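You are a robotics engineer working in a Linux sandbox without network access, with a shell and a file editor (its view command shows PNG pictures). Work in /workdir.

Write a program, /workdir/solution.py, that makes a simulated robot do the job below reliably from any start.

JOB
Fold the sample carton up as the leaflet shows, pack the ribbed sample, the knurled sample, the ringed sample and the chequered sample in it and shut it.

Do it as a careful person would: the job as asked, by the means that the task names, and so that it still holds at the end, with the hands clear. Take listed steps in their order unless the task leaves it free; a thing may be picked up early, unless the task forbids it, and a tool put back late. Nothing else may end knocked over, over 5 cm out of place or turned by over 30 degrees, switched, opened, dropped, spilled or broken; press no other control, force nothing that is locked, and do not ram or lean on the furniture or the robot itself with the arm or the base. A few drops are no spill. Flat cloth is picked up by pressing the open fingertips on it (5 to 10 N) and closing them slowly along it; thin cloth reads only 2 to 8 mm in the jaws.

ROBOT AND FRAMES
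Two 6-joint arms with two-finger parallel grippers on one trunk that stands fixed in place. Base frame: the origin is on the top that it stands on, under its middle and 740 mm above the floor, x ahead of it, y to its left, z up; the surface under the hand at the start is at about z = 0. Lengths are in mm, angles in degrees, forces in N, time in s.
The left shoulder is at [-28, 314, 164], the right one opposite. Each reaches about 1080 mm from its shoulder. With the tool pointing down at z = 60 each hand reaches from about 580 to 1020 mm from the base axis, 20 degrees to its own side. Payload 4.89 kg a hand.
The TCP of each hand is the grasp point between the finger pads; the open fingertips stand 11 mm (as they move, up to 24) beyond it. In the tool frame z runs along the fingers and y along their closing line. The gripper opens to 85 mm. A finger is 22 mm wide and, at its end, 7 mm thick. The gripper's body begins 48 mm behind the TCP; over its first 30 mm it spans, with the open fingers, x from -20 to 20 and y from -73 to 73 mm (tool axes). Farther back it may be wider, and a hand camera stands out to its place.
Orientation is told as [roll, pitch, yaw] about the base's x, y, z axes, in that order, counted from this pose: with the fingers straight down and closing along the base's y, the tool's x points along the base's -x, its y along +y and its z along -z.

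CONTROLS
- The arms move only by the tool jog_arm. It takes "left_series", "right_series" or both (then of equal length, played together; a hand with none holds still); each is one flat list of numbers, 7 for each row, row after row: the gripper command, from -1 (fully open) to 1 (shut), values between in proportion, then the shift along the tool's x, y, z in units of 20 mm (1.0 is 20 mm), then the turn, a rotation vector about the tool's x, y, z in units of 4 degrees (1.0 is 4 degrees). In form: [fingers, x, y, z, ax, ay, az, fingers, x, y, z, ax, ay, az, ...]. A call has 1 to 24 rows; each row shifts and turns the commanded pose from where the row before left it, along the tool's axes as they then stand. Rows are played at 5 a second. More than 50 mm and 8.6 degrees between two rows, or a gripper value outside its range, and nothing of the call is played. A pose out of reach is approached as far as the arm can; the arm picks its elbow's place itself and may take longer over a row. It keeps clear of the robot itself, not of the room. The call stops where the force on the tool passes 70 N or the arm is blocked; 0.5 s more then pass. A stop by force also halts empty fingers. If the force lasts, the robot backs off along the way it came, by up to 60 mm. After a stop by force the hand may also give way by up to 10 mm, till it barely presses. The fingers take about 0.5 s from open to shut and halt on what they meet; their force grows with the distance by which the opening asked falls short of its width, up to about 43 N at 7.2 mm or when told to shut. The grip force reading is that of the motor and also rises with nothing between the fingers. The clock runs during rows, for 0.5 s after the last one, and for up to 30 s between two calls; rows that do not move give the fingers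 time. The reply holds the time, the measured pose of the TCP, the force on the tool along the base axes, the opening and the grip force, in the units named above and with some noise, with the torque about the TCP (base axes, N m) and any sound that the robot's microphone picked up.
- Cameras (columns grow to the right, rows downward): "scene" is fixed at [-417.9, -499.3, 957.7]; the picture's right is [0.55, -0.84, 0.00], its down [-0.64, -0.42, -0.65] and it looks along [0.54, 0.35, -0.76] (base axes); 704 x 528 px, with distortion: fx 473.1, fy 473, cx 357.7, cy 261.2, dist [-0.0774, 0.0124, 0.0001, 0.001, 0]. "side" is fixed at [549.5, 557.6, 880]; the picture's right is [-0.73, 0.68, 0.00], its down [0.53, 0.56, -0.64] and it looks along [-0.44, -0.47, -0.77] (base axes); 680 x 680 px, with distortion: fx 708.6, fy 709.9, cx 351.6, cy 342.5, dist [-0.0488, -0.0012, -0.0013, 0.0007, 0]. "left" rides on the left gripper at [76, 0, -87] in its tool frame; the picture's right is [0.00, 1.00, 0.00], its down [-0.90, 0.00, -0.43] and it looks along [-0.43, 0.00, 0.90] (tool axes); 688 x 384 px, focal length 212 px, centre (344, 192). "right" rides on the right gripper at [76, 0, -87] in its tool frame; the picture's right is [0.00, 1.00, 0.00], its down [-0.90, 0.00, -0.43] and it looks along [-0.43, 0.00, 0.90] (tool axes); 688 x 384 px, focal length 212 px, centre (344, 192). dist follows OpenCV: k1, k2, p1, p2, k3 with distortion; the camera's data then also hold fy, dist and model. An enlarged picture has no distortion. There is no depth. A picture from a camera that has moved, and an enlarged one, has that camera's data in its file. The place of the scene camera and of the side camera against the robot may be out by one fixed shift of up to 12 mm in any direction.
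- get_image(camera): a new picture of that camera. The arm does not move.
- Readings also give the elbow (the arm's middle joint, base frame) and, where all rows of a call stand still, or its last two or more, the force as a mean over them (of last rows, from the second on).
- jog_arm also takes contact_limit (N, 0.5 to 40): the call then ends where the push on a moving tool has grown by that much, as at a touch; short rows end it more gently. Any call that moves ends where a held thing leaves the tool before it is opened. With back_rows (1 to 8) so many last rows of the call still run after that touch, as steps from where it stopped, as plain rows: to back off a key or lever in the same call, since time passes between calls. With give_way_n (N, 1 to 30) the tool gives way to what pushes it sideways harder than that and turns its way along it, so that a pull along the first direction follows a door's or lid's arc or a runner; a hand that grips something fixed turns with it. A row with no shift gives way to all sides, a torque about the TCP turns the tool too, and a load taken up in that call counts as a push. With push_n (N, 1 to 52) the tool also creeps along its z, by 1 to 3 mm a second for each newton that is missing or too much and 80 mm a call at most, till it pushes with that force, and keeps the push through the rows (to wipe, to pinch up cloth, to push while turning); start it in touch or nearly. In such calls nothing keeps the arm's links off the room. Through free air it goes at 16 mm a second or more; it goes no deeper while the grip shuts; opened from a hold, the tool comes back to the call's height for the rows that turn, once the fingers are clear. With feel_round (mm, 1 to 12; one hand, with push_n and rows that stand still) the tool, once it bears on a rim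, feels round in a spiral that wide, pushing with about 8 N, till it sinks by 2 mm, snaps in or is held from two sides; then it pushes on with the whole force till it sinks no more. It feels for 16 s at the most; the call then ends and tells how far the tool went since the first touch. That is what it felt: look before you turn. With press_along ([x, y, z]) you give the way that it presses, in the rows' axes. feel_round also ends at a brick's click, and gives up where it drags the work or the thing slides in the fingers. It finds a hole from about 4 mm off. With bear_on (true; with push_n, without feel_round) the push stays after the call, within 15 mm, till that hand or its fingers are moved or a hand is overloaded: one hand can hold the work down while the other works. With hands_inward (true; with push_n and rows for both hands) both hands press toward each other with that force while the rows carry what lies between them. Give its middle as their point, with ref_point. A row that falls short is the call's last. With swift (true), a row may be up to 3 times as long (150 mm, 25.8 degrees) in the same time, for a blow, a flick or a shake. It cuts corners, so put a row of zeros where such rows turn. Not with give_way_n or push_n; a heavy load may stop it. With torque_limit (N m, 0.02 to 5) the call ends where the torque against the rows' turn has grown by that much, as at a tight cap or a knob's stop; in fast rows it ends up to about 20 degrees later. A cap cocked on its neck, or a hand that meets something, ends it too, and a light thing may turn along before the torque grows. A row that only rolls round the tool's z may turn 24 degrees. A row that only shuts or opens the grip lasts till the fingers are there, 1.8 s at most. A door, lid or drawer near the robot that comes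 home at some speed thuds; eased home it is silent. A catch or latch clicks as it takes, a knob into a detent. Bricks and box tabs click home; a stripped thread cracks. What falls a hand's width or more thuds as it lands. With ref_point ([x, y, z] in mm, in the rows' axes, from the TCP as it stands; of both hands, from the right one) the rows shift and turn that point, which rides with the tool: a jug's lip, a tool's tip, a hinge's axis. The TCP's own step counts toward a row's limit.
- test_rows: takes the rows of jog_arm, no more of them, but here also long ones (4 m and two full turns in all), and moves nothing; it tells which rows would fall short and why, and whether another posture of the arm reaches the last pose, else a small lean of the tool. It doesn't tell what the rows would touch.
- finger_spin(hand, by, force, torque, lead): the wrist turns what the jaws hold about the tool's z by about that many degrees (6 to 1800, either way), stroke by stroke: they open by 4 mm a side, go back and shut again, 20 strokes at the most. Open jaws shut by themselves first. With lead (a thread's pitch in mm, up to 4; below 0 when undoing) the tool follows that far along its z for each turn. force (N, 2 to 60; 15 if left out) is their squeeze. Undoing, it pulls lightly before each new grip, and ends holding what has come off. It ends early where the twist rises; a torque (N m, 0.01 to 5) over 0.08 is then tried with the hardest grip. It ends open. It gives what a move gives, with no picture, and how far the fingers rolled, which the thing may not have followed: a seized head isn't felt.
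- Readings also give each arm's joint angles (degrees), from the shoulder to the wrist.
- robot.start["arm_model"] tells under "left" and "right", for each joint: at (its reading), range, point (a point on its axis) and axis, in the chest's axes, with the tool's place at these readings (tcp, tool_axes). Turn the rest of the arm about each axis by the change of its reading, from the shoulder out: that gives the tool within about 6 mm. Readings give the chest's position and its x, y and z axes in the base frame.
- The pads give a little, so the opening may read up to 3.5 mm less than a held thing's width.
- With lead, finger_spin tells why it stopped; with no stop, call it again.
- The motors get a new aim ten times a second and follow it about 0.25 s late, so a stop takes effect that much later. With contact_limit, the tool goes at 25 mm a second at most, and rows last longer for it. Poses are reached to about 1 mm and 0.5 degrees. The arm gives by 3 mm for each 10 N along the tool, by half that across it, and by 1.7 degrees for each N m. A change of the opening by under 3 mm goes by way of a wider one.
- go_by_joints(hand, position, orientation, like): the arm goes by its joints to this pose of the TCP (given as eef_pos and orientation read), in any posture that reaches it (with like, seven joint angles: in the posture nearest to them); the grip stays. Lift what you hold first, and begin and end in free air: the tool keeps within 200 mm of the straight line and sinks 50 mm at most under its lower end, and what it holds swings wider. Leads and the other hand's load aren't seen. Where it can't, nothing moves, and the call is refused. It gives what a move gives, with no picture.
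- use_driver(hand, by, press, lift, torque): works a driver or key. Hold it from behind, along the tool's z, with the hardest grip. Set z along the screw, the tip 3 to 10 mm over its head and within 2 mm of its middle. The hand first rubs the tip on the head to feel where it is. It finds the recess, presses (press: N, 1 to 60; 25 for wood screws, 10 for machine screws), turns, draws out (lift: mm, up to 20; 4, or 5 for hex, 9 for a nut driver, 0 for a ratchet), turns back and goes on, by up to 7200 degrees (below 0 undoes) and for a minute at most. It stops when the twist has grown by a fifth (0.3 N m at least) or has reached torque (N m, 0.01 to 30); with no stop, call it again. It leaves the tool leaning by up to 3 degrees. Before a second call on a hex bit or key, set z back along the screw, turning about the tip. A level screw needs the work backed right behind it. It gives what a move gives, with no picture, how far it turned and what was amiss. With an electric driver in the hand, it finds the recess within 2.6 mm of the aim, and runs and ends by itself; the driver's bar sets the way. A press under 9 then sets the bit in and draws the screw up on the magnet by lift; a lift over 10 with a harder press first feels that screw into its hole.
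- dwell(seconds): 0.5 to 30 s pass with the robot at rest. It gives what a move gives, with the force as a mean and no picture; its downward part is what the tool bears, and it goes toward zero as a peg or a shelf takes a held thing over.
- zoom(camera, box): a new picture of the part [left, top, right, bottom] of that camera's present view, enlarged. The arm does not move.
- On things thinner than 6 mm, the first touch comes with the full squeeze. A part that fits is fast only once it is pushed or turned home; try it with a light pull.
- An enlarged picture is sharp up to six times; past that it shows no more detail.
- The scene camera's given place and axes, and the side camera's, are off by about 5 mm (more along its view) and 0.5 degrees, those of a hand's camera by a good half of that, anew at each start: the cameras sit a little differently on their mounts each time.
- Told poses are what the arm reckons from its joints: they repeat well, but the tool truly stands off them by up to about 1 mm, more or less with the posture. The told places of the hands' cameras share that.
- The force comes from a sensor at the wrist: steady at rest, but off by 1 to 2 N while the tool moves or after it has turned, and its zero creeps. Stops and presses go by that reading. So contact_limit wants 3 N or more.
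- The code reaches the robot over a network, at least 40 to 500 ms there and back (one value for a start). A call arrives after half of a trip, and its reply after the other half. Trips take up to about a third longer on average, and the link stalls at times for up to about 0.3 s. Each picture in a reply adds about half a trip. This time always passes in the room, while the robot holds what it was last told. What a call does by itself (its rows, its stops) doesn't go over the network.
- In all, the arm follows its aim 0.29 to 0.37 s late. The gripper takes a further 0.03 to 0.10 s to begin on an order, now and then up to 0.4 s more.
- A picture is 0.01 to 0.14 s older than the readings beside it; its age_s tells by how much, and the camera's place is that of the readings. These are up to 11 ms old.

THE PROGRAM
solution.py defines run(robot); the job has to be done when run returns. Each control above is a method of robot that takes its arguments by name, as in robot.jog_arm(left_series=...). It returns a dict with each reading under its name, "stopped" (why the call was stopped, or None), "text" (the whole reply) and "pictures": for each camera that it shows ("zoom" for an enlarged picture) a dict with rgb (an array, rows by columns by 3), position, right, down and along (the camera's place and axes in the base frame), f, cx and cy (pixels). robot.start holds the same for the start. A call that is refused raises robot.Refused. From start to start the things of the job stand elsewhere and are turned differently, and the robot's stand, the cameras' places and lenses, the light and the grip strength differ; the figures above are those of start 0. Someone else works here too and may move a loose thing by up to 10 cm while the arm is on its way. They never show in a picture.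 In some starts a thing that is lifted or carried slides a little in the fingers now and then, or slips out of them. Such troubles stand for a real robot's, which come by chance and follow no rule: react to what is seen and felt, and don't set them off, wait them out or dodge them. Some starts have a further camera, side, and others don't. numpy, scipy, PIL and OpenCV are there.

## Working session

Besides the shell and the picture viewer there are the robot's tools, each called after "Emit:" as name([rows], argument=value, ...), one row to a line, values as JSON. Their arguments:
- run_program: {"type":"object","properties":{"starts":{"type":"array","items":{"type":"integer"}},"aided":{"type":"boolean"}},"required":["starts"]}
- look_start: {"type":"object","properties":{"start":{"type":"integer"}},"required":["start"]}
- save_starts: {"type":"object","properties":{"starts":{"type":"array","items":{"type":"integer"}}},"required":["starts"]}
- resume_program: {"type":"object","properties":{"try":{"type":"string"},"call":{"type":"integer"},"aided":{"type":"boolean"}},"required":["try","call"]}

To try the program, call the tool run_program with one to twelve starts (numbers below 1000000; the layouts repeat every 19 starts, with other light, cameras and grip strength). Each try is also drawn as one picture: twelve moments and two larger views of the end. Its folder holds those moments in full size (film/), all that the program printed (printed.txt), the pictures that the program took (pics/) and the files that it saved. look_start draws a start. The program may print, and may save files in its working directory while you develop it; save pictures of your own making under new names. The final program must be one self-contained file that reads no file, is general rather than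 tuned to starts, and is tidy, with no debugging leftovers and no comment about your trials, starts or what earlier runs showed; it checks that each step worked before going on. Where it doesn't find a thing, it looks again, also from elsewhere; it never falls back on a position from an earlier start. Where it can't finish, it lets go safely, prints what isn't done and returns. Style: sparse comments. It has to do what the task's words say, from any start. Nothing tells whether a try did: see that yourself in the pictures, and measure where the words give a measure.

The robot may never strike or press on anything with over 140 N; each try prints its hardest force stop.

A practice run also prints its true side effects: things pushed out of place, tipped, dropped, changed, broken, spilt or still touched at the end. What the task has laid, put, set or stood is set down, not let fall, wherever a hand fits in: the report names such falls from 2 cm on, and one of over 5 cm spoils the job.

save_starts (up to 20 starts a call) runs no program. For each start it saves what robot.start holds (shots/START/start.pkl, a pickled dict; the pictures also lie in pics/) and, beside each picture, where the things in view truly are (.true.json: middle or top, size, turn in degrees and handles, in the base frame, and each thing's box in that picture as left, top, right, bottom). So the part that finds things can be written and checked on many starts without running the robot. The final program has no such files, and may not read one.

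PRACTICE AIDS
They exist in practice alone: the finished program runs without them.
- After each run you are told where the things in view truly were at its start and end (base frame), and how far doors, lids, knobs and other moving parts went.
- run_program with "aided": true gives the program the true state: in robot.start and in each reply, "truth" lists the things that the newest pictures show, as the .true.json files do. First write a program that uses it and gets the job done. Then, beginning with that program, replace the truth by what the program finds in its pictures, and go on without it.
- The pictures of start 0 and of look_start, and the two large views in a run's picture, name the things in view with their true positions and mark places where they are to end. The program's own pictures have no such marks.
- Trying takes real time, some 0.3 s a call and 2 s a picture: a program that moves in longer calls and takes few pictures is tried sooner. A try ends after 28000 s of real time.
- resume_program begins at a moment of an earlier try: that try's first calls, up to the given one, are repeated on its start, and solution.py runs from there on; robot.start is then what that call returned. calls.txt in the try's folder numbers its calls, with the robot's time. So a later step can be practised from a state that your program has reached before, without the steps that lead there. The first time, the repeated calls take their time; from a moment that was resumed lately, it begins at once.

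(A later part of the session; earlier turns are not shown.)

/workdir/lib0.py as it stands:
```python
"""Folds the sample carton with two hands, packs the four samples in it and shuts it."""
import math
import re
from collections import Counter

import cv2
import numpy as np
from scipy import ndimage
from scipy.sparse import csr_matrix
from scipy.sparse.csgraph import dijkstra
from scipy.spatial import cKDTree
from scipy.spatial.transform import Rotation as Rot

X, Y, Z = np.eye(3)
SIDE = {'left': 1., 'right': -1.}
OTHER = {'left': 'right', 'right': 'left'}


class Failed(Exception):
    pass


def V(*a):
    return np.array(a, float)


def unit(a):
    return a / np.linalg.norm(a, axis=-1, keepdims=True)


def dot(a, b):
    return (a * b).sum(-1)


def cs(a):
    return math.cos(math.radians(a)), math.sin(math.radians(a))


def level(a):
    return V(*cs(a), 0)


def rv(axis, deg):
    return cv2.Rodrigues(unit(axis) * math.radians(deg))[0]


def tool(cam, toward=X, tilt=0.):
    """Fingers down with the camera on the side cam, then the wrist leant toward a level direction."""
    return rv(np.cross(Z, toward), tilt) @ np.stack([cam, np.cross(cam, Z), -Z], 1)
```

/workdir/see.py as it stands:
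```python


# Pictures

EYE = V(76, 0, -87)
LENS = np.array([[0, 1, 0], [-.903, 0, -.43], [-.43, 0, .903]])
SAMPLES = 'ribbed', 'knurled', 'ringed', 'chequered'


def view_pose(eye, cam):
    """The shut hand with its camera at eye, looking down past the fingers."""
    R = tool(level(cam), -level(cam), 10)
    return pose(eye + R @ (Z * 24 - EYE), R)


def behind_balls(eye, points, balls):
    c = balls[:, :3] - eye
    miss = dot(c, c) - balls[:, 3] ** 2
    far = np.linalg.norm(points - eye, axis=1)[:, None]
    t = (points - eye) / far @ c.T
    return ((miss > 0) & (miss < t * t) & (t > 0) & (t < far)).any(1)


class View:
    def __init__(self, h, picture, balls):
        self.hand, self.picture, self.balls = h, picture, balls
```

```bash
cd /workdir && wc -l *.py && cat mk.sh
```

```text
   136 act.py
    35 aid.py
    20 chk.py
    22 chk2.py
   128 core.py
    61 dbg.py
    41 dry.py
     7 e.py
   291 job.py
   115 kin.py
    11 layouts.py
    51 lib0.py
     8 mkres.py
    79 model.py
    12 mont.py
   177 ops.py
    10 pk.py
   220 plan.py
    26 res.py
     5 res_tab.py
    26 see.py
  1357 solution.py
    16 vis.py
  2854 total
cat lib0.py kin.py core.py model.py ops.py act.py plan.py see.py job.py "$@" > solution.py; python3 -m py_compile solution.py
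```

```bash
cd /workdir && cat lib0.py kin.py core.py model.py
```

```text
"""Folds the sample carton with two hands, packs the four samples in it and shuts it."""
import math
import re
from collections import Counter

import cv2
import numpy as np
from scipy import ndimage
from scipy.sparse import csr_matrix
from scipy.sparse.csgraph import dijkstra
from scipy.spatial import cKDTree
from scipy.spatial.transform import Rotation as Rot

X, Y, Z = np.eye(3)
SIDE = {'left': 1., 'right': -1.}
OTHER = {'left': 'right', 'right': 'left'}


class Failed(Exception):
    pass


def V(*a):
    return np.array(a, float)


def unit(a):
    return a / np.linalg.norm(a, axis=-1, keepdims=True)


def dot(a, b):
    return (a * b).sum(-1)


def cs(a):
    return math.cos(math.radians(a)), math.sin(math.radians(a))


def level(a):
    return V(*cs(a), 0)


def rv(axis, deg):
    return cv2.Rodrigues(unit(axis) * math.radians(deg))[0]


def tool(cam, toward=X, tilt=0.):
    """Fingers down with the camera on the side cam, then the wrist leant toward a level direction."""
    return rv(np.cross(Z, toward), tilt) @ np.stack([cam, np.cross(cam, Z), -Z], 1)


# The arms

LIMITS = np.array([[-170, 170], [-95, 112], [2, 164], [-66, 273], [-170, 170], [-175, 175]], float)


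def arm_ik(h, P, R):
    """Elbow-up joint angles (N, 6), a reach mask and the link points for TCP poses."""
    s = SIDE[h]
    foot = V(60, 420 * s, 164)
    z = R[:, :, 2]
    w = P - z * 242
    r = np.hypot(w[:, 0] - foot[0], w[:, 1] - foot[1])
    a = np.arctan2(w[:, 1] - foot[1], w[:, 0] - foot[0]) + s * np.arcsin(134 / np.maximum(r, 135))
    d = np.stack([np.cos(a), np.sin(a), 0 * a], 1)
    n = np.stack([-d[:, 1], d[:, 0], 0 * a], 1)
    a5 = np.cross(z, n)
    a5 /= np.maximum(np.linalg.norm(a5, axis=1), 1e-6)[:, None]
    w1 = w - a5 * 100
    x, y = dot(w1 - foot, d), w1[:, 2] - foot[2]
    c = (x * x + y * y - 425 ** 2 - 392 ** 2) / (2 * 425 * 392)
    ok = (r > 136) & (abs(c) < 1)
    c = np.clip(c, -1, 1)
    q3 = np.arccos(c)
    q2 = np.arctan2(x, y) - np.arctan2(392 * np.sin(q3), 425 + 392 * c)
    q4 = q2 + q3 + np.pi / 2 - np.arctan2(dot(a5, d), a5[:, 2])
    q5 = np.arccos(np.clip(-s * dot(z, n), -1, 1))
    q6 = -s * np.arctan2(dot(R[:, :, 1], a5), -dot(R[:, :, 0], a5))
    q = np.degrees(np.stack([-s * a, q2, q3, q4, q5, q6], 1))
    q[:, 0] = (q[:, 0] + 180) % 360 - 180
    q[:, 3] = (q[:, 3] + 76) % 360 - 76
    elbow = foot + 425 * (d * np.sin(q2)[:, None] + Z * np.cos(q2)[:, None])
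    return q, ok, (foot + 0 * w, -s * n, elbow, w1, w, a5)


def arm_fk(h, q):
    s = SIDE[h]
    q1, q2, q3, q4, q5, q6 = np.radians(q).T[:, :, None]
    d = X * np.cos(q1) - Y * s * np.sin(q1)
    m = s * np.cross(d, Z)
    along = lambda a: d * np.sin(a) + Z * np.cos(a)
    a5 = along(q2 + q3 + np.pi / 2 - q4)
    z = m * np.cos(q5) + along(q2 + q3 + np.pi - q4) * np.sin(q5)
    x = -a5 * np.cos(q6) + s * np.cross(z, a5) * np.sin(q6)
    P = V(60, 420 * s, 164) + 425 * along(q2) + 392 * along(q2 + q3) + 134 * m + 100 * a5 + 242 * z
    return P, np.stack([x, np.cross(z, x), z], 2)


def tip_z(w):
    return np.interp(w, [0, 20, 42, 65, 85], [24, 23.6, 21.7, 17.3, 11])


def hand_balls(w):
    t, f, B = tip_z(w), w / 85, []
    for s in (-1, 1):
        B += [[0, s * (w / 2 + 2), t - 10, 11], [0, s * (w / 2 + 2), t - 26, 12], [0, s * (w / 2 + 17), t - 50, 17],
              [0, s * (39 + 27 * f), -45 - 18 * f, 15], [0, s * (53 + 11 * f), -64 - 21 * f, 14]]
    B += [[0, 0, -62, 20], [0, 22, -82, 22], [0, -22, -82, 22], [0, 0, -120, 39], [0, 0, -150, 39],
          [-43, 0, -103, 23], [78, 0, -102, 22], [52, 0, -117, 14]]
    return np.array(B, float)


def chain(a, b, r, n):
    t = np.linspace(0, 1, n)[:, None]
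    c = a[..., None, :] + (b - a)[..., None, :] * t
    return np.concatenate([c, np.full(c.shape[:-1] + (1,), r)], -1).astype(np.float32)


class Arm:
    """An arm at N poses, as rows of balls (x, y, z, radius)."""

    def __init__(self, h, P, R, w=0.):
        P, R = np.reshape(P, (-1, 3)), np.reshape(R, (-1, 3, 3))
        self.q, self.ok, (foot, m, e, w1, wc, a5) = arm_ik(h, P, R)
        z = R[:, :, 2]
        H = np.stack([hand_balls(x) for x in w]) if np.ndim(w) else hand_balls(w)[None]
        c = H[..., :3] @ R.transpose(0, 2, 1) + P[:, None]
        self.hand = np.concatenate([c, H[..., 3:] + 0 * c[..., :1]], -1).astype(np.float32)
        cat = lambda *a: np.concatenate(a, 1)
        self.root = cat(chain(foot - Z * 130, foot + Z * 15, 68, 4), chain(foot + m * 50, foot + m * 150, 74, 3),
                        chain(foot + m * 138, e + m * 138, 66, 9)[:, 1:])
        self.fore = cat(chain(e + m * 150, e, 66, 3), chain(e + m * 7, w1 - m * 134, 55, 10)[:, 1:])
        self.wrist = cat(chain(w1 - m * 140, w1, 43, 4), chain(w1 + a5 * 45, wc, 43, 2), chain(wc - z * 20, wc + z * 65, 41, 3))
        self.end = cat(self.wrist, self.hand)
        self.all = cat(self.root, self.fore, self.end)

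    def room(self):
        """Millimetres to spare from the arm's own limits, its own links and the mast."""
        joints = np.minimum(self.q - LIMITS[:, 0], LIMITS[:, 1] - self.q).min(1)
        bent = np.minimum(self.q[:, 4], 180 - self.q[:, 4]) - 15
        r = np.min([4 * joints, 4 * bent, gap(self.end, self.root) - 19, gap(self.hand, self.fore) - 13,
                    gap(self.all[:, 7:], MAST), (self.end[:, :9, 2] - self.end[:, :9, 3]).min(1) - 10], 0)
        return np.where(self.ok, r, -200)


def gap(A, B):
    a, b = A[..., :3], np.swapaxes(B[..., :3], -1, -2)
    d2 = (a * a).sum(-1)[..., None] + (b * b).sum(-2)[..., None, :] - 2 * (a @ b)
    return (np.sqrt(np.maximum(d2, 0)) - A[..., 3:] - B[..., None, :, 3]).min((-1, -2))


MAST = np.vstack([chain(V(0, 0, 20), V(0, 0, 70), 47, 2), chain(V(-90, 0, 108), V(50, 0, 108), 32, 6),
                  chain(V(0, 0, 120), V(-120, 0, 640), 25, 16)])


def block_gap(B, block):
    """Distance of balls to a block (x, y, yaw, half length, half depth, height, run of its sloping front)."""
    x, y, yaw, hl, hd, top, run = block
    c, s = math.cos(math.radians(yaw)), math.sin(math.radians(yaw))
    dx, dy = B[..., 0] - x, B[..., 1] - y
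    a, b, z = dx * c + dy * s, dy * c - dx * s, B[..., 2]
    out = np.maximum(abs(b) - hd, z - top)
    out = np.maximum(out, (z * run - (b + hd) * top) / math.hypot(top, run))
    side = abs(a) - hl
    d = np.where((out > 0) & (side > 0), np.hypot(out, side), np.maximum(out, side))
    return (d - B[..., 3]).min(-1)


def tip_corner(R, way):
    """From the middle of the shut fingertips to their corner that leads along way."""
    return sum(R[:, i] * half * np.clip(200 * (R[:, i] @ way), -1, 1) for i, half in ((0, 11), (1, 6.5)))


class Path:
    """Fingertip places, tool axes and openings."""

    def __init__(self, steps):
        self.tip, self.R, self.w = (np.array(x, float) for x in zip(*steps))

    def __len__(self):
        return len(self.w)

    def __iter__(self):
        return zip(self.tip, self.R, self.w)

    def __getitem__(self, i):
        return Path([(self.tip[k], self.R[k], self.w[k]) for k in np.atleast_1d(np.arange(len(self))[i])])

    def __add__(self, other):
        return Path([*self, *other])

    def shifted(self, d):
        return Path(zip(self.tip + d, self.R, self.w))

    def placed(self, at):
        return Path(zip(to_base(at, self.tip), rv(Z, at[2]) @ self.R, self.w))

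    def opened(self, w):
        """The same poses of the wrist with another opening."""
        return Path(zip(self.tcp + self.R[:, :, 2] * tip_z(w), self.R, np.full(len(self), w)))

    def few(self, n):
        return self[np.unique(np.linspace(0, len(self) - 1, n).astype(int))]

    @property
    def tcp(self):
        return self.tip - self.R[:, :, 2] * tip_z(self.w)[:, None]

    def arm(self, h):
        return Arm(h, self.tcp, self.R, self.w)

    def dense(self, step=45., turn=8.):
        out = [next(iter(self))]
        for (p, R, w), (q, Q, v) in zip(self, list(self)[1:]):
            r = Rot.from_matrix(R.T @ Q).as_rotvec()
            far = np.linalg.norm(q - Q[:, 2] * tip_z(v) - p + R[:, 2] * tip_z(w))
            n = max(1, math.ceil(far / step), math.ceil(np.degrees(np.linalg.norm(r)) / turn))
            out += [(p + (q - p) * k / n, R @ cv2.Rodrigues(r * k / n)[0], w + (v - w) * k / n) for k in range(1, n + 1)]
        return Path(out)

    def rows(self):
        P, R, out = self.tcp, self.R, []
        for k in range(1, len(self)):
            out += [np.clip(1 - 2 * self.w[k] / 85, -1, 1), *(R[k - 1].T @ (P[k] - P[k - 1]) / 20),
                    *(Rot.from_matrix(R[k - 1].T @ R[k]).as_rotvec(degrees=True) / 4)]
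        return [float(x) for x in out]


def pose(tip, R, w=0.):
    return Path([(tip, R, w)])


def joined(paths):
    return Path(step for path in paths for step in path)


def evened(paths):
    """The paths of both hands, the shorter one waiting at its end."""
    n = max(map(len, paths.values()))
    return {h: p[np.minimum(np.arange(n), len(p) - 1)] for h, p in paths.items()}


class Hands:
    """Plays paths and keeps track of where the hands were told to be."""

    def __init__(self, robot):
        self.robot, self.last, self.clicks = robot, robot.start, 0
        self.at = {h: self.read(h, self.width(h)) for h in SIDE}

    def read(self, h, w=None):
        w = self.at[h].w[0] if w is None else w
        R = Rot.from_euler('xyz', self.last[h + '_orientation'], degrees=True).as_matrix() * (-1, 1, -1)
        return pose(V(*self.last[h + '_eef_pos']) + R[:, 2] * tip_z(w), R, w)

    def force(self, h):
        return V(*self.last[h + '_wrist_force'])

    def width(self, h):
        return self.last[h + '_grip_width']

    def play(self, paths, step=45., carrying=False, **options):
        """Runs the paths; tells why if the robot stopped on the way."""
        for _ in range(60):
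            paths = evened({h: (self.at[h] + p).dense(step) for h, p in paths.items()})
            n = max(map(len, paths.values()))
            self.last = self.robot.jog_arm(**{h + '_series': p[:25].rows() for h, p in paths.items()}, **options)
            self.clicks += str(self.last.get('heard')).count('click')
            stop = self.last['stopped']
            row = re.search(r'row (\d+)', stop or '')
            done = min(n - 1, int(row[1]) if row else 24)
            for h, p in paths.items():
                off = np.linalg.norm(self.read(h, p.w[done]).tip - p.tip[done])
                if not stop and 'push_n' not in options and off > 5 + np.linalg.norm(self.force(h)) / 2:
                    stop = 'the %s arm fell short' % h
            for h, p in paths.items():
                self.at[h] = self.read(h, p.w[done]) if stop or 'push_n' in options else p[done]
            # Card that springs off a pushing finger counts as a lost load; that is no reason to end.
            if stop and (carrying or 'left the tool' not in stop):
                return stop
            if not stop and done == n - 1:
                return None
            paths = {h: p[done + (not stop):] for h, p in paths.items()}
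        return 'the hands make no headway'

    def must(self, paths, **options):
        stop = self.play(paths, **options)
        if stop:
            raise Failed(stop)

    def grip(self, h, w):
        self.must({h: self.at[h].opened(w)[[0, 0, 0]]})

    def dwell(self, seconds):
        self.last = self.robot.dwell(seconds=seconds)


# The carton, in a frame at the middle of its base: u along x, v along y toward the front wall

def mirrored(half):
    return half + [(-u, v) for u, v in half[::-1]]


def blank():
    """Each panel of the flat blank: parent, a point on its crease, the way out from there, outline."""
    P = {'base': (None, None, None, mirrored([(81.5, -86.5), (81.5, 86.5)])),
         'front': ('base', (0, 86.5), Y, mirrored([(83, 86.5), (83, 138)])),
         'top': ('front', (0, 138), Y, mirrored([(79, 138), (79, 145.5)])),
         'inner': ('top', (0, 145.5), Y, mirrored([(78, 145.5), (76, 192.7)])),
         'back': ('base', (0, -86.5), -Y, mirrored([(83, -137.5), (83, -86.5)])),
         'lid': ('back', (0, -137.5), -Y, mirrored([(76.5, -300.5), (76.5, -137.5)])),
         'flap': ('lid', (0, -300.5), -Y, mirrored([(60, -344), (71, -300.5)]))}
    for s in (1, -1):
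        P['side', s] = 'base', (81.5 * s, 0), X * s, [(u * s, v) for u, v in ((81.5, -83), (131.5, -83), (131.5, 83), (81.5, 83))]
        P['wing', s] = 'lid', (76.5 * s, 0), X * s, [
            (u * s, v) for u, v in ((76.5, -293), (119.5, -276), (119.5, -189), (100, -160), (76.5, -142))]
        for t in (1, -1):
            P['ear', s, t] = ('side', s), (0, 83 * t), Y * t, [
                (u * s, v * t) for u, v in ((84, 83), (130.5, 83), (130.5, 121), (120.5, 141), (84, 141))]
    return P


PANELS = blank()


class Shape:
    """The carton in its own frame with its creases at the given angles."""

    def __init__(self, folds):
        self.folds, self.T, self.raised = folds, {}, []
        rim = []
        for name, (parent, crease, out, outline) in PANELS.items():
            R, t = np.eye(3), 0 * Z
            if parent:
                c, Q = V(*crease, 1.5), rv(np.cross(out, Z), folds.get(name, 0))
                R, t = self.T[parent]
                R, t = R @ Q, R @ (c - Q @ c) + t
            self.T[name] = R, t
            corners = self.points(name, outline)
            if corners[:, 2].max() > 4:
                self.raised.append(name)
            for a, b in zip(corners, np.roll(corners, 1, 0)):
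                rim += list(np.linspace(a, b, 1 + int(np.linalg.norm(a - b) / 25), endpoint=False))
        self.rim = np.array(rim)

    def points(self, name, uv, z=1.5):
        R, t = self.T[name]
        return np.c_[uv, np.full(len(uv), z)] @ R.T + t

    def __getitem__(self, name):
        return self.folds.get(name, 0)

    def but(self, changes):
        return Shape({**self.folds, **changes})

    def gap(self, balls):
        """Distance of rows of balls to the raised panels."""
        d = np.full(len(balls), 99.)
        for name in self.raised:
            (R, t), uv = self.T[name], np.array(PANELS[name][3])
            p = (balls[..., :3] - t) @ R
            off = p - np.clip(p, [*uv.min(0), 0], [*uv.max(0), 3])
            d = np.minimum(d, (np.linalg.norm(off, axis=-1) - balls[..., 3]).min(-1))
        return d


def to_base(at, p):
    return p @ rv(Z, at[2]).T + V(at[0], at[1], 0)


def to_carton(at, p):
    q = np.array(p, float)
    q[..., :3] = (q[..., :3] - V(at[0], at[1], 0)) @ rv(Z, at[2])
    return q
```

```bash
cd /workdir && cat ops.py act.py
```

```text
def pry_path(hinge, out, depth, R, over=0., top=52):
    """A shut finger bears on a flat panel's edge, takes it up by friction and lets it go."""
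    arc = [(a, depth - over) for a in (0, 1, 3, 7, 12, *range(17, top, 7), top, top)] + [(top, depth + 8), (top * .6, depth + 16)]
    back = -tip_corner(R, -out - Z)
    return Path((hinge + (out * cs(a)[0] + Z * cs(a)[1]) * r + (out * cs(a)[1] - Z * cs(a)[0]) * 1.3 + back, R, 0.)
                for a, r in arc)


def fold_path(hinge, out, depth, R, top):
    """The finger gets under the raised edge and pushes the panel over to the angle top."""
    reach = depth - 12
    points = [out * (depth + 8) + Z * 2]
    for a in (18, 26, 34, 43, 53, 65, 78):
        points.append(out * (depth * cs(a)[0] + 1.5 * cs(a)[1]) + Z * np.clip(depth * cs(a)[1] - 13, 2, reach))
    for a in np.linspace(90, top, 8):
        points.append((out * cs(a)[0] + Z * cs(a)[1]) * reach + (out * cs(a)[1] - Z * cs(a)[0]) * 1.5)
    return Path((hinge + p - tip_corner(R, -out - Z), R, 0.) for p in points)


def ear_path(s, t, cam, lean, start):
    """The nearly shut fingers take an ear like a fork and turn it round its hinge."""
    def step(a, w=4.5, z=27., aside=0.):
        d = Y * t * cs(a)[0] - X * s * cs(a)[1]
        tilt = lean @ d
        return V(s * (81.5 + aside), t * 83, z) + d * (50 - .35 * tilt), tool(d * cam, d, tilt), w
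    return Path([step(start, 44, 62, 4), step(start, 44, 27, 4), step(start + 1, 20, 27, 2), step(start + 5)] +
                [step(a) for a in [*np.linspace(start + 5, 156, 21), *[156] * 8, *np.linspace(156, 94, 9)]] +
                [step(90, 30), step(90, 30), step(90, 30, 65)])


def front_edge(u):
    return 47.2 if abs(u) < 12 else 50.2


def stand_path(u, R):
    """The finger's side takes up the lifted edge of the three front panels, which bend at their foot."""
    chord = 59 + front_edge(u)
    arc = [(0, chord + 8, 0)] + [(a, chord - np.interp(a, [3, 16], [3, 7]), 4) for a in (3, 4, 6, 9, 12, 16, 20, 25, 30, 35, 40, 46, 52, 58, 58, 58)]
    arc += [(50, chord, 8), (35, chord + 6, 12), (25, chord + 16, 12)]
    return Path((V(u, 86.5 + r * cs(a)[0], max(1.5, r * cs(a)[1] - sink)) - tip_corner(R, -Y - Z), R, 0.) for a, r, sink in arc)


def roll_path(u, R):
    """A finger rolls the raised front panels over the ears; the two fingers then close on the double wall."""
    way = lambda a: Y * cs(a)[0] + Z * cs(a)[1]
    steps = [(165 + front_edge(u), 2, 0), (161 + front_edge(u), 2, 0)]
    for b in (32, 39, 46, 53, 60, 70, 80, *range(90, 163, 8), 163, 164, 165, 166, 167, 168, *range(176, 217, 8)):
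        foot, top = np.interp(b, [32, 122], [16, 90]), np.interp(b, [32, 122, 162, 192], [4, 12, 52, 80])
        r = np.interp(b, [90, 114, 162, 164, 168, 216], [front_edge(u), 18, 18, 37, 32, 30])
        _, v, z = V(0, 86.5, 1.5) + way(foot) * 51.5 + way(foot + top) * 7.5 + way(b) * r + way(b - 90) * 1.5
        w = np.interp(b, [164, 168], [0, 50])
        steps.append((v + np.interp(b, [90, 130], [12.5, 6.5]) + w / 2, max(2, z - np.interp(b, [90, 114], [19, 0])), w))
    steps += [(83, z, w) for z, w in ((31, 48), (27, 46), (23, 44), (20, 40), (19, 30), (19, 18), (19, 8.5), (19, 8.5), (19, 8.5))]
    return Path((V(u, v, z - tip_corner(R, -Z)[2]), R, w) for v, z, w in steps)


def on_lid(p, back, lid, flap=0.):
    """Where a point of the flat blank beyond the back crease gets to with the creases at these angles."""
    for v, a in ((-300.5, flap), (-137.5, lid), (-86.5, back)):
        p = V(0, v, 1.5) + rv(-X, a) @ (p - V(0, v, 1.5))
    return p


def lift_path(s, cam, first, last):
    """A pinch on a wing, which pivots between the pads, swings the lid and the back wall up."""
    def step(a, lean, w=0., off=0.):
        R = tool(Y * cam, Y, lean)
        return on_lid(V(s * 74, -240, 34), min(a, 90), max(0, a - 90)) + R[:, 2] * (9 - off), R, w
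    up = [step(a, first + (last - first) * a / 92) for a in np.linspace(0, 92, 20)]
    back = [step(92 - a, last - a) for a in (0, 0, 7, 14, 21, 28, 35)]
    return Path([step(0, first, 30, 40), step(0, first, 30), *[step(0, first)] * 3, *up, *back,
                 *[step(57, last - 35, 30)] * 3, step(57, last - 35, 30, 45)])


def lid_pose(u, R, lid):
    """One open finger bears on the lid; the other comes to stand behind the back wall."""
    ahead = R[:, 1] * np.sign(R[1, 1])
    r = np.interp(lid, [0, 30, 68, 90], [141, 70, 69, 64])
    return pose(on_lid(V(u, -137.5 - r, 0), 90, lid) - ahead * np.interp(lid, [0, 15, 55, 68, 90], [45, 41.5, 41.5, 39, 35])
                - tip_corner(R * (1, 0, 1), Y - Z), R, 70.)


def shut_path(u, R):
    ahead = R[:, 1] * np.sign(R[1, 1])
    behind = Path((on_lid(V(u, -300.5, 0), a, 0) + R[:, 2] * 22 - ahead * 47.5, R, 70.) for a in range(32, 90, 7))
    return sum((lid_pose(u, R, a) for a in range(0, 57, 4)), behind)


def tuck_pose(u, R, lid, flap):
    return pose(on_lid(V(u, -322, 0), 90, lid, flap) - tip_corner(R, -Y - Z), R)


BASE_SPOTS = [(u, v, 3) for u in (-45, 0, 45) for v in (-62, -30, 0, 30, 62)]
LID_SPOTS = [(u, v, 3) for u in (-40, 0, 40) for v in (-160, -200, -240, -275)]
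WALL_SPOTS = [(u, 84, 54.5) for u in (-55, -28, 0, 28, 55)]


def flat_spots(shape):
    front = [(u, v, 3) for u in (-50, 0, 50) for v in (115, 172)]
    return BASE_SPOTS + LID_SPOTS + ([] if 'inner' in shape.raised else front)


def panel_task(shape, name, depth, top, along, spots):
    _, crease, out, _ = PANELS[name]
    edge, ways = abs(np.cross(Z, out)), []
    for x in along:
        hinge = V(*crease, 1.5) + edge * x
        near = [s for s in spots if abs(V(*s) @ edge - x) <= 75]
        for cam in (1, -1):
            for tilt in (0, 15, -15, 30, -30):
                R = tool(out * cam, edge, tilt)
                path = pry_path(hinge, out, depth, R)[0].shifted(out * 8 + Z * 4) + fold_path(hinge, out, depth, R, top)
                ways.append(dict(cost=abs(tilt), path=path, spots=near, args=(hinge, out, depth, R), top=top))
    return Task(name, ways, [shape] + [shape.but({name: a}) for a in (12, 50, 90, 120, top)])


def side_task(shape, name):
    return panel_task(shape, name, 50, 153, (0, 30, -30, 60, -60), BASE_SPOTS)


def wing_task(shape, name):
    return panel_task(shape, name, 43, 158, (-232, -208, -256), LID_SPOTS)


def flap_task(shape, name):
    return panel_task(shape, name, 43, 102, (0, 30, -30), LID_SPOTS)


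def ear_task(shape, name):
    _, s, t = name
    leans = [V(x, y, 0) for x in (0, 15, 30, -15) for y in (0, 15, -15, 30, -30)]
    ways = [dict(cost=np.linalg.norm(lean), path=ear_path(s, t, cam, lean, max(-5, shape[name])), spots=flat_spots(shape))
            for cam in (1, -1) for lean in leans]
    return Task(name, ways, [shape] + [shape.but({name: a, ('side', s): 88}) for a in (45, 90, 125, 156)])


def stand_task(shape, name):
    ways = [dict(cost=abs(tilt) + 10 * (u == 0), path=stand_path(u, R)[0].shifted(Z * 2.7) + stand_path(u, R), args=(u, R),
                 spots=[s for s in BASE_SPOTS if abs(s[0] - u) < 50])
            for u in (0, 42, -42) for cam in (1, -1) for tilt in (0, 15, -15, 30, -30) for R in [tool(Y * cam, X, tilt)]]
    return Task(name, ways, [shape.but({'front': a, 'top': b, 'inner': b}) for a, b in ((0, 0), (10, 8), (25, 12), (50, 10))])


def roll_task(shape, name):
    presses = [pose(V(u, 82.5, 64) - tip_corner(R, -Z), R) for u in (0, 28, -28, 52, -52) for R, tilt in HOLDS if tilt < 40]
    ways = [dict(cost=abs(tilt), path=roll_path(u, R), spots=[s for s in BASE_SPOTS if s[1] <= 0], stay=roll_path(u, R)[-1])
            for u in (0, 42, -42) for cam in (1, -1) for tilt in (0, 15, -15, 30, -30) for R in [tool(X * cam, X, tilt)]]
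    shapes = [shape.but({'front': a, 'top': b, 'inner': c}) for a, b, c in ((15, 0, 0), (45, 10, 10), (90, 15, 15), (90, 70, 20))]
    return Task(name, ways, shapes, presses)


def lift_task(shape, name):
    ways = [dict(cost=abs(first) + abs(last - 40), path=lift_path(s, cam, first, last), spots=BASE_SPOTS + WALL_SPOTS)
            for s in (1, -1) for cam in (1, -1) for first in (0, -15, 15, 30) for last in (40, 48)]
    return Task(name, ways, [shape.but({'back': a}) for a in (0, 20, 45, 70, 90)])


def shut_task(shape, name):
    leans = (0, 15, -15, 30, -30)
    tucks = [(u, rv(Y, aside) @ tool(Y * cam, Y, ahead)) for u in (0, 25, -25) for cam in (1, -1) for ahead in (12, 25) for aside in leans]
    then = [tuck_pose(u, R, 68, 25).shifted(Y * 38 + Z * 8) + tuck_pose(u, R, 68, 53) + tuck_pose(u, R, 79, 102) for u, R in tucks]
    ways = [dict(cost=abs(aside), path=shut_path(u, R), spots=WALL_SPOTS, args=(u, R), stay=lid_pose(u, R, 68) + lid_pose(u, R, 90))
            for u in (0, 25, -25) for cam in (1, -1) for aside in leans[:3] for R in [rv(Y, aside) @ tool(X * cam, -Y, 28)]]
    shapes = [shape.but({'back': a, 'lid': b, 'flap': 38}) for a, b in ((45, 0), (70, 0), (90, 0), (90, 25), (90, 35), (90, 43), (90, 50), (90, 57))]
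    return Task(name, ways, shapes, then, tucks)


SLOTS = [(V(9, -45, 3), X), (V(43, 7, 3), Y), (V(-43, -11, 3), Y), (V(-9, 41, 3), X)]


def sample_pose(foot, across, tilt):
    """The fingers shut on a sample that stands at foot, closing along across."""
    cam = np.cross(across, Z)
    R = tool(cam, cam, tilt)
    return pose(foot + Z * (3.5 - tip_corner(R, -Z)[2]) - cam * tilt / 7, R, 46.)


PARK = {h: pose(V(400, 540 * s, 310), tool(-X)) for h, s in SIDE.items()}
SWERVES = [(high, level(a) * d + Z * z) for high, d, z in (
    (85, 0, 0), (85, 45, 0), (85, 100, 0), (170, 0, 0), (85, 90, 140), (265, 0, 0), (265, 80, 0), (345, 0, 0))
    for a in range(0, 360 if d else 1, 45)]


class Cell(Hands):
    """Takes the hands past each other, the carton and the things on the table."""

    def __init__(self, robot):
        super().__init__(robot)
        self.blocks, self.shape = [], Shape({})
        self.holder = self.loaded = self.place = None

    def free(self, A, blocks=None):
        return np.min([A.room(), A.hand[:, 0, 0] + 85] + [block_gap(A.all, b) for b in blocks or self.blocks], 0)

    def room(self, h, path, other=None, place=None, loaded=False):
        A = path.arm(h)
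        r = [self.free(A)]
        if other is not None:
            r.append(gap(A.all, other.arm(OTHER[h]).all))
        if place is not None:
            r.append(self.shape.gap(to_carton(place, A.end)) + 6)
        if loaded:
            load = np.c_[path.tip + Z * 8, np.full(len(path), 30)][:, None]
            r += [self.shape.gap(to_carton(place, load)), gap(load, MAST), gap(load, A.root)]
        return np.min(r, 0)

    def route(self, h, a, b, high, swerve):
        a1, b1 = (p.shifted(Z * max(0, high - p.tip[0, 2])) for p in (a, b))
        q = (a1 + b1).arm(h).q
        n = 2 + int(abs(q[1] - q[0]).max() / 7) + 3 * swerve.any()
        P, R = arm_fk(h, np.linspace(q[0], q[1], n))
        w = np.linspace(a.w[0], b.w[0], n)
        tip = P + R[:, :, 2] * tip_z(w)[:, None] + np.sin(np.linspace(0, np.pi, n))[:, None] * swerve
        tip[:, 2] = np.maximum(tip[:, 2], high)
        return (a + a1 + Path(zip(tip, R, w))[1:] + b).dense()

    def best_route(self, h, a, b, *around):
        best = None
        for high, swerve in SWERVES:
            path = self.route(h, a, b, high, swerve)
            r = self.room(h, path, *around)
            gone = np.r_[0, np.cumsum(np.linalg.norm(np.diff(path.tip, axis=0), axis=1))]
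            grace = np.maximum(12 - r[0] - gone / 12, (12 - r[-1] - (gone[-1] - gone) / 12) * (r[-1] > 0))
            score = (r + np.maximum(grace, 0)).min()
            if best is None or score > best[0]:
                best = score, path
            if score >= 10 or r[-1] < 0:
                break
        return best

    def arrange(self, goals):
        """Brings the hands to their goals: together if that is clear, else in turn, else by way of their rest."""
        options = []
        if len(goals) == 2:
            routes = {h: self.best_route(h, self.at[h], g, None, self.place) for h, g in goals.items()}
            paths = evened({h: p for h, (_, p) in routes.items()})
            A, B = (p.arm(h).all for h, p in paths.items())
            apart = gap(A, B)
            lagged = min(gap(A[1:], B[:-1]).min(), gap(A[:-1], B[1:]).min()) - 10
            lagged += max(0, 22 - min(apart[0], apart[-1]))
            options.append((min(lagged, *(s for s, _ in routes.values())), [paths]))
        moves, known = list(goals.items()), {}
        rests = [r for r in ([], ['left'], ['right'], ['left', 'right'], ['right', 'left']) if {*r} <= {*goals} - {self.loaded}]
        for order in ([(h, PARK[h]) for h in rest] + moves[::k] for rest in rests for k in (1, -1)):
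            if options and options[-1][0] >= 8:
                break
            at, steps, score = dict(self.at), [], 99
            for h, g in order:
                key = id(at[h]), id(g), id(at[OTHER[h]])
                s, path = known[key] = known.get(key) or self.best_route(h, at[h], g, at[OTHER[h]], self.place, h == self.loaded)
                at[h], score = g, min(score, s)
                steps.append({h: path})
            options.append((score, steps))
        score, steps = max(options, key=lambda o: o[0])
        if score < -3:
            raise Failed('there is no clear way for the arms')
        for paths in steps:
            self.must({h: p[1:] + p[-1] for h, p in paths.items()}, carrying=bool(self.loaded))
            for h in paths:
                self.at[h] = self.read(h)

    def lower(self, goals):
        self.must({h: g.shifted(Z * 22) for h, g in goals.items()}, step=22)
        self.must({h: g[[0, 0]] for h, g in goals.items()}, step=5, contact_limit=12)

    def hold(self, h, force):
        spot, self.holder = self.at[h].tip[0], h
        self.must({h: self.at[h][[0] * 8]}, push_n=force, bear_on=True, press_along=(-self.at[h].R[0, 2]).tolist())
        if abs(self.at[h].tip[0, 2] - spot[2] + 3) > 7:
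            raise Failed('the holding finger is not on the carton')

    def release(self):
        h, self.holder = self.holder, None
        if h:
            self.play({h: self.at[h].shifted(Z * 12 - self.at[h].R[0, :, 2] * 20)}, step=12)
            self.at[h] = self.read(h)

    def retreat(self):
        """Lets go of whatever the hands touch; the holder goes last."""
        for h in sorted(SIDE, key=lambda h: h == self.holder):
            self.at[h] = self.read(h)
            if self.at[h].tip[0, 2] < 180:
                pinching = self.width(h) > self.at[h].w[0] + 1.5
                at = self.at[h].opened(min(85, self.width(h) + 10)) if pinching else self.at[h]
                self.play({h: at[[0, 0]] + at.shifted(-at.R[0, :, 2] * 60)}, step=15)
                self.at[h] = self.read(h)
        self.holder = self.loaded = None

    def bear(self, h, start, out, push):
        """Feels for the table and then a panel's edge near start; tells their offset and how far the hand gives."""
        near = start.shifted(out * 8)
        idle, dz = self.force(h), 0.
        for _ in range(4):
            dz -= 1.8
            self.must({h: near.shifted(Z * dz)[[0, 0]]}, step=1.1)
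            felt = (self.force(h) - idle)[2]
            if felt > 2:
                break
        dz += felt / 3.5 + .2
        self.must({h: near.shifted(Z * dz)})
        self.play({h: start.shifted(Z * dz - out * 6)}, step=2, contact_limit=3)
        felt = 0.
        for _ in range(4):
            self.must({h: self.at[h].shifted(out * (felt - push) / 3.8)[[0, 0]]})
            felt = (self.force(h) - idle) @ out
            if felt > .8 * push:
                break
        offset = self.at[h].tip[0] - start.tip[0] + out * felt / 4
        if felt < push / 2 or abs(offset @ out) > 8:
            raise Failed('the edge is not felt where it was seen')
        return offset, felt / 4
```

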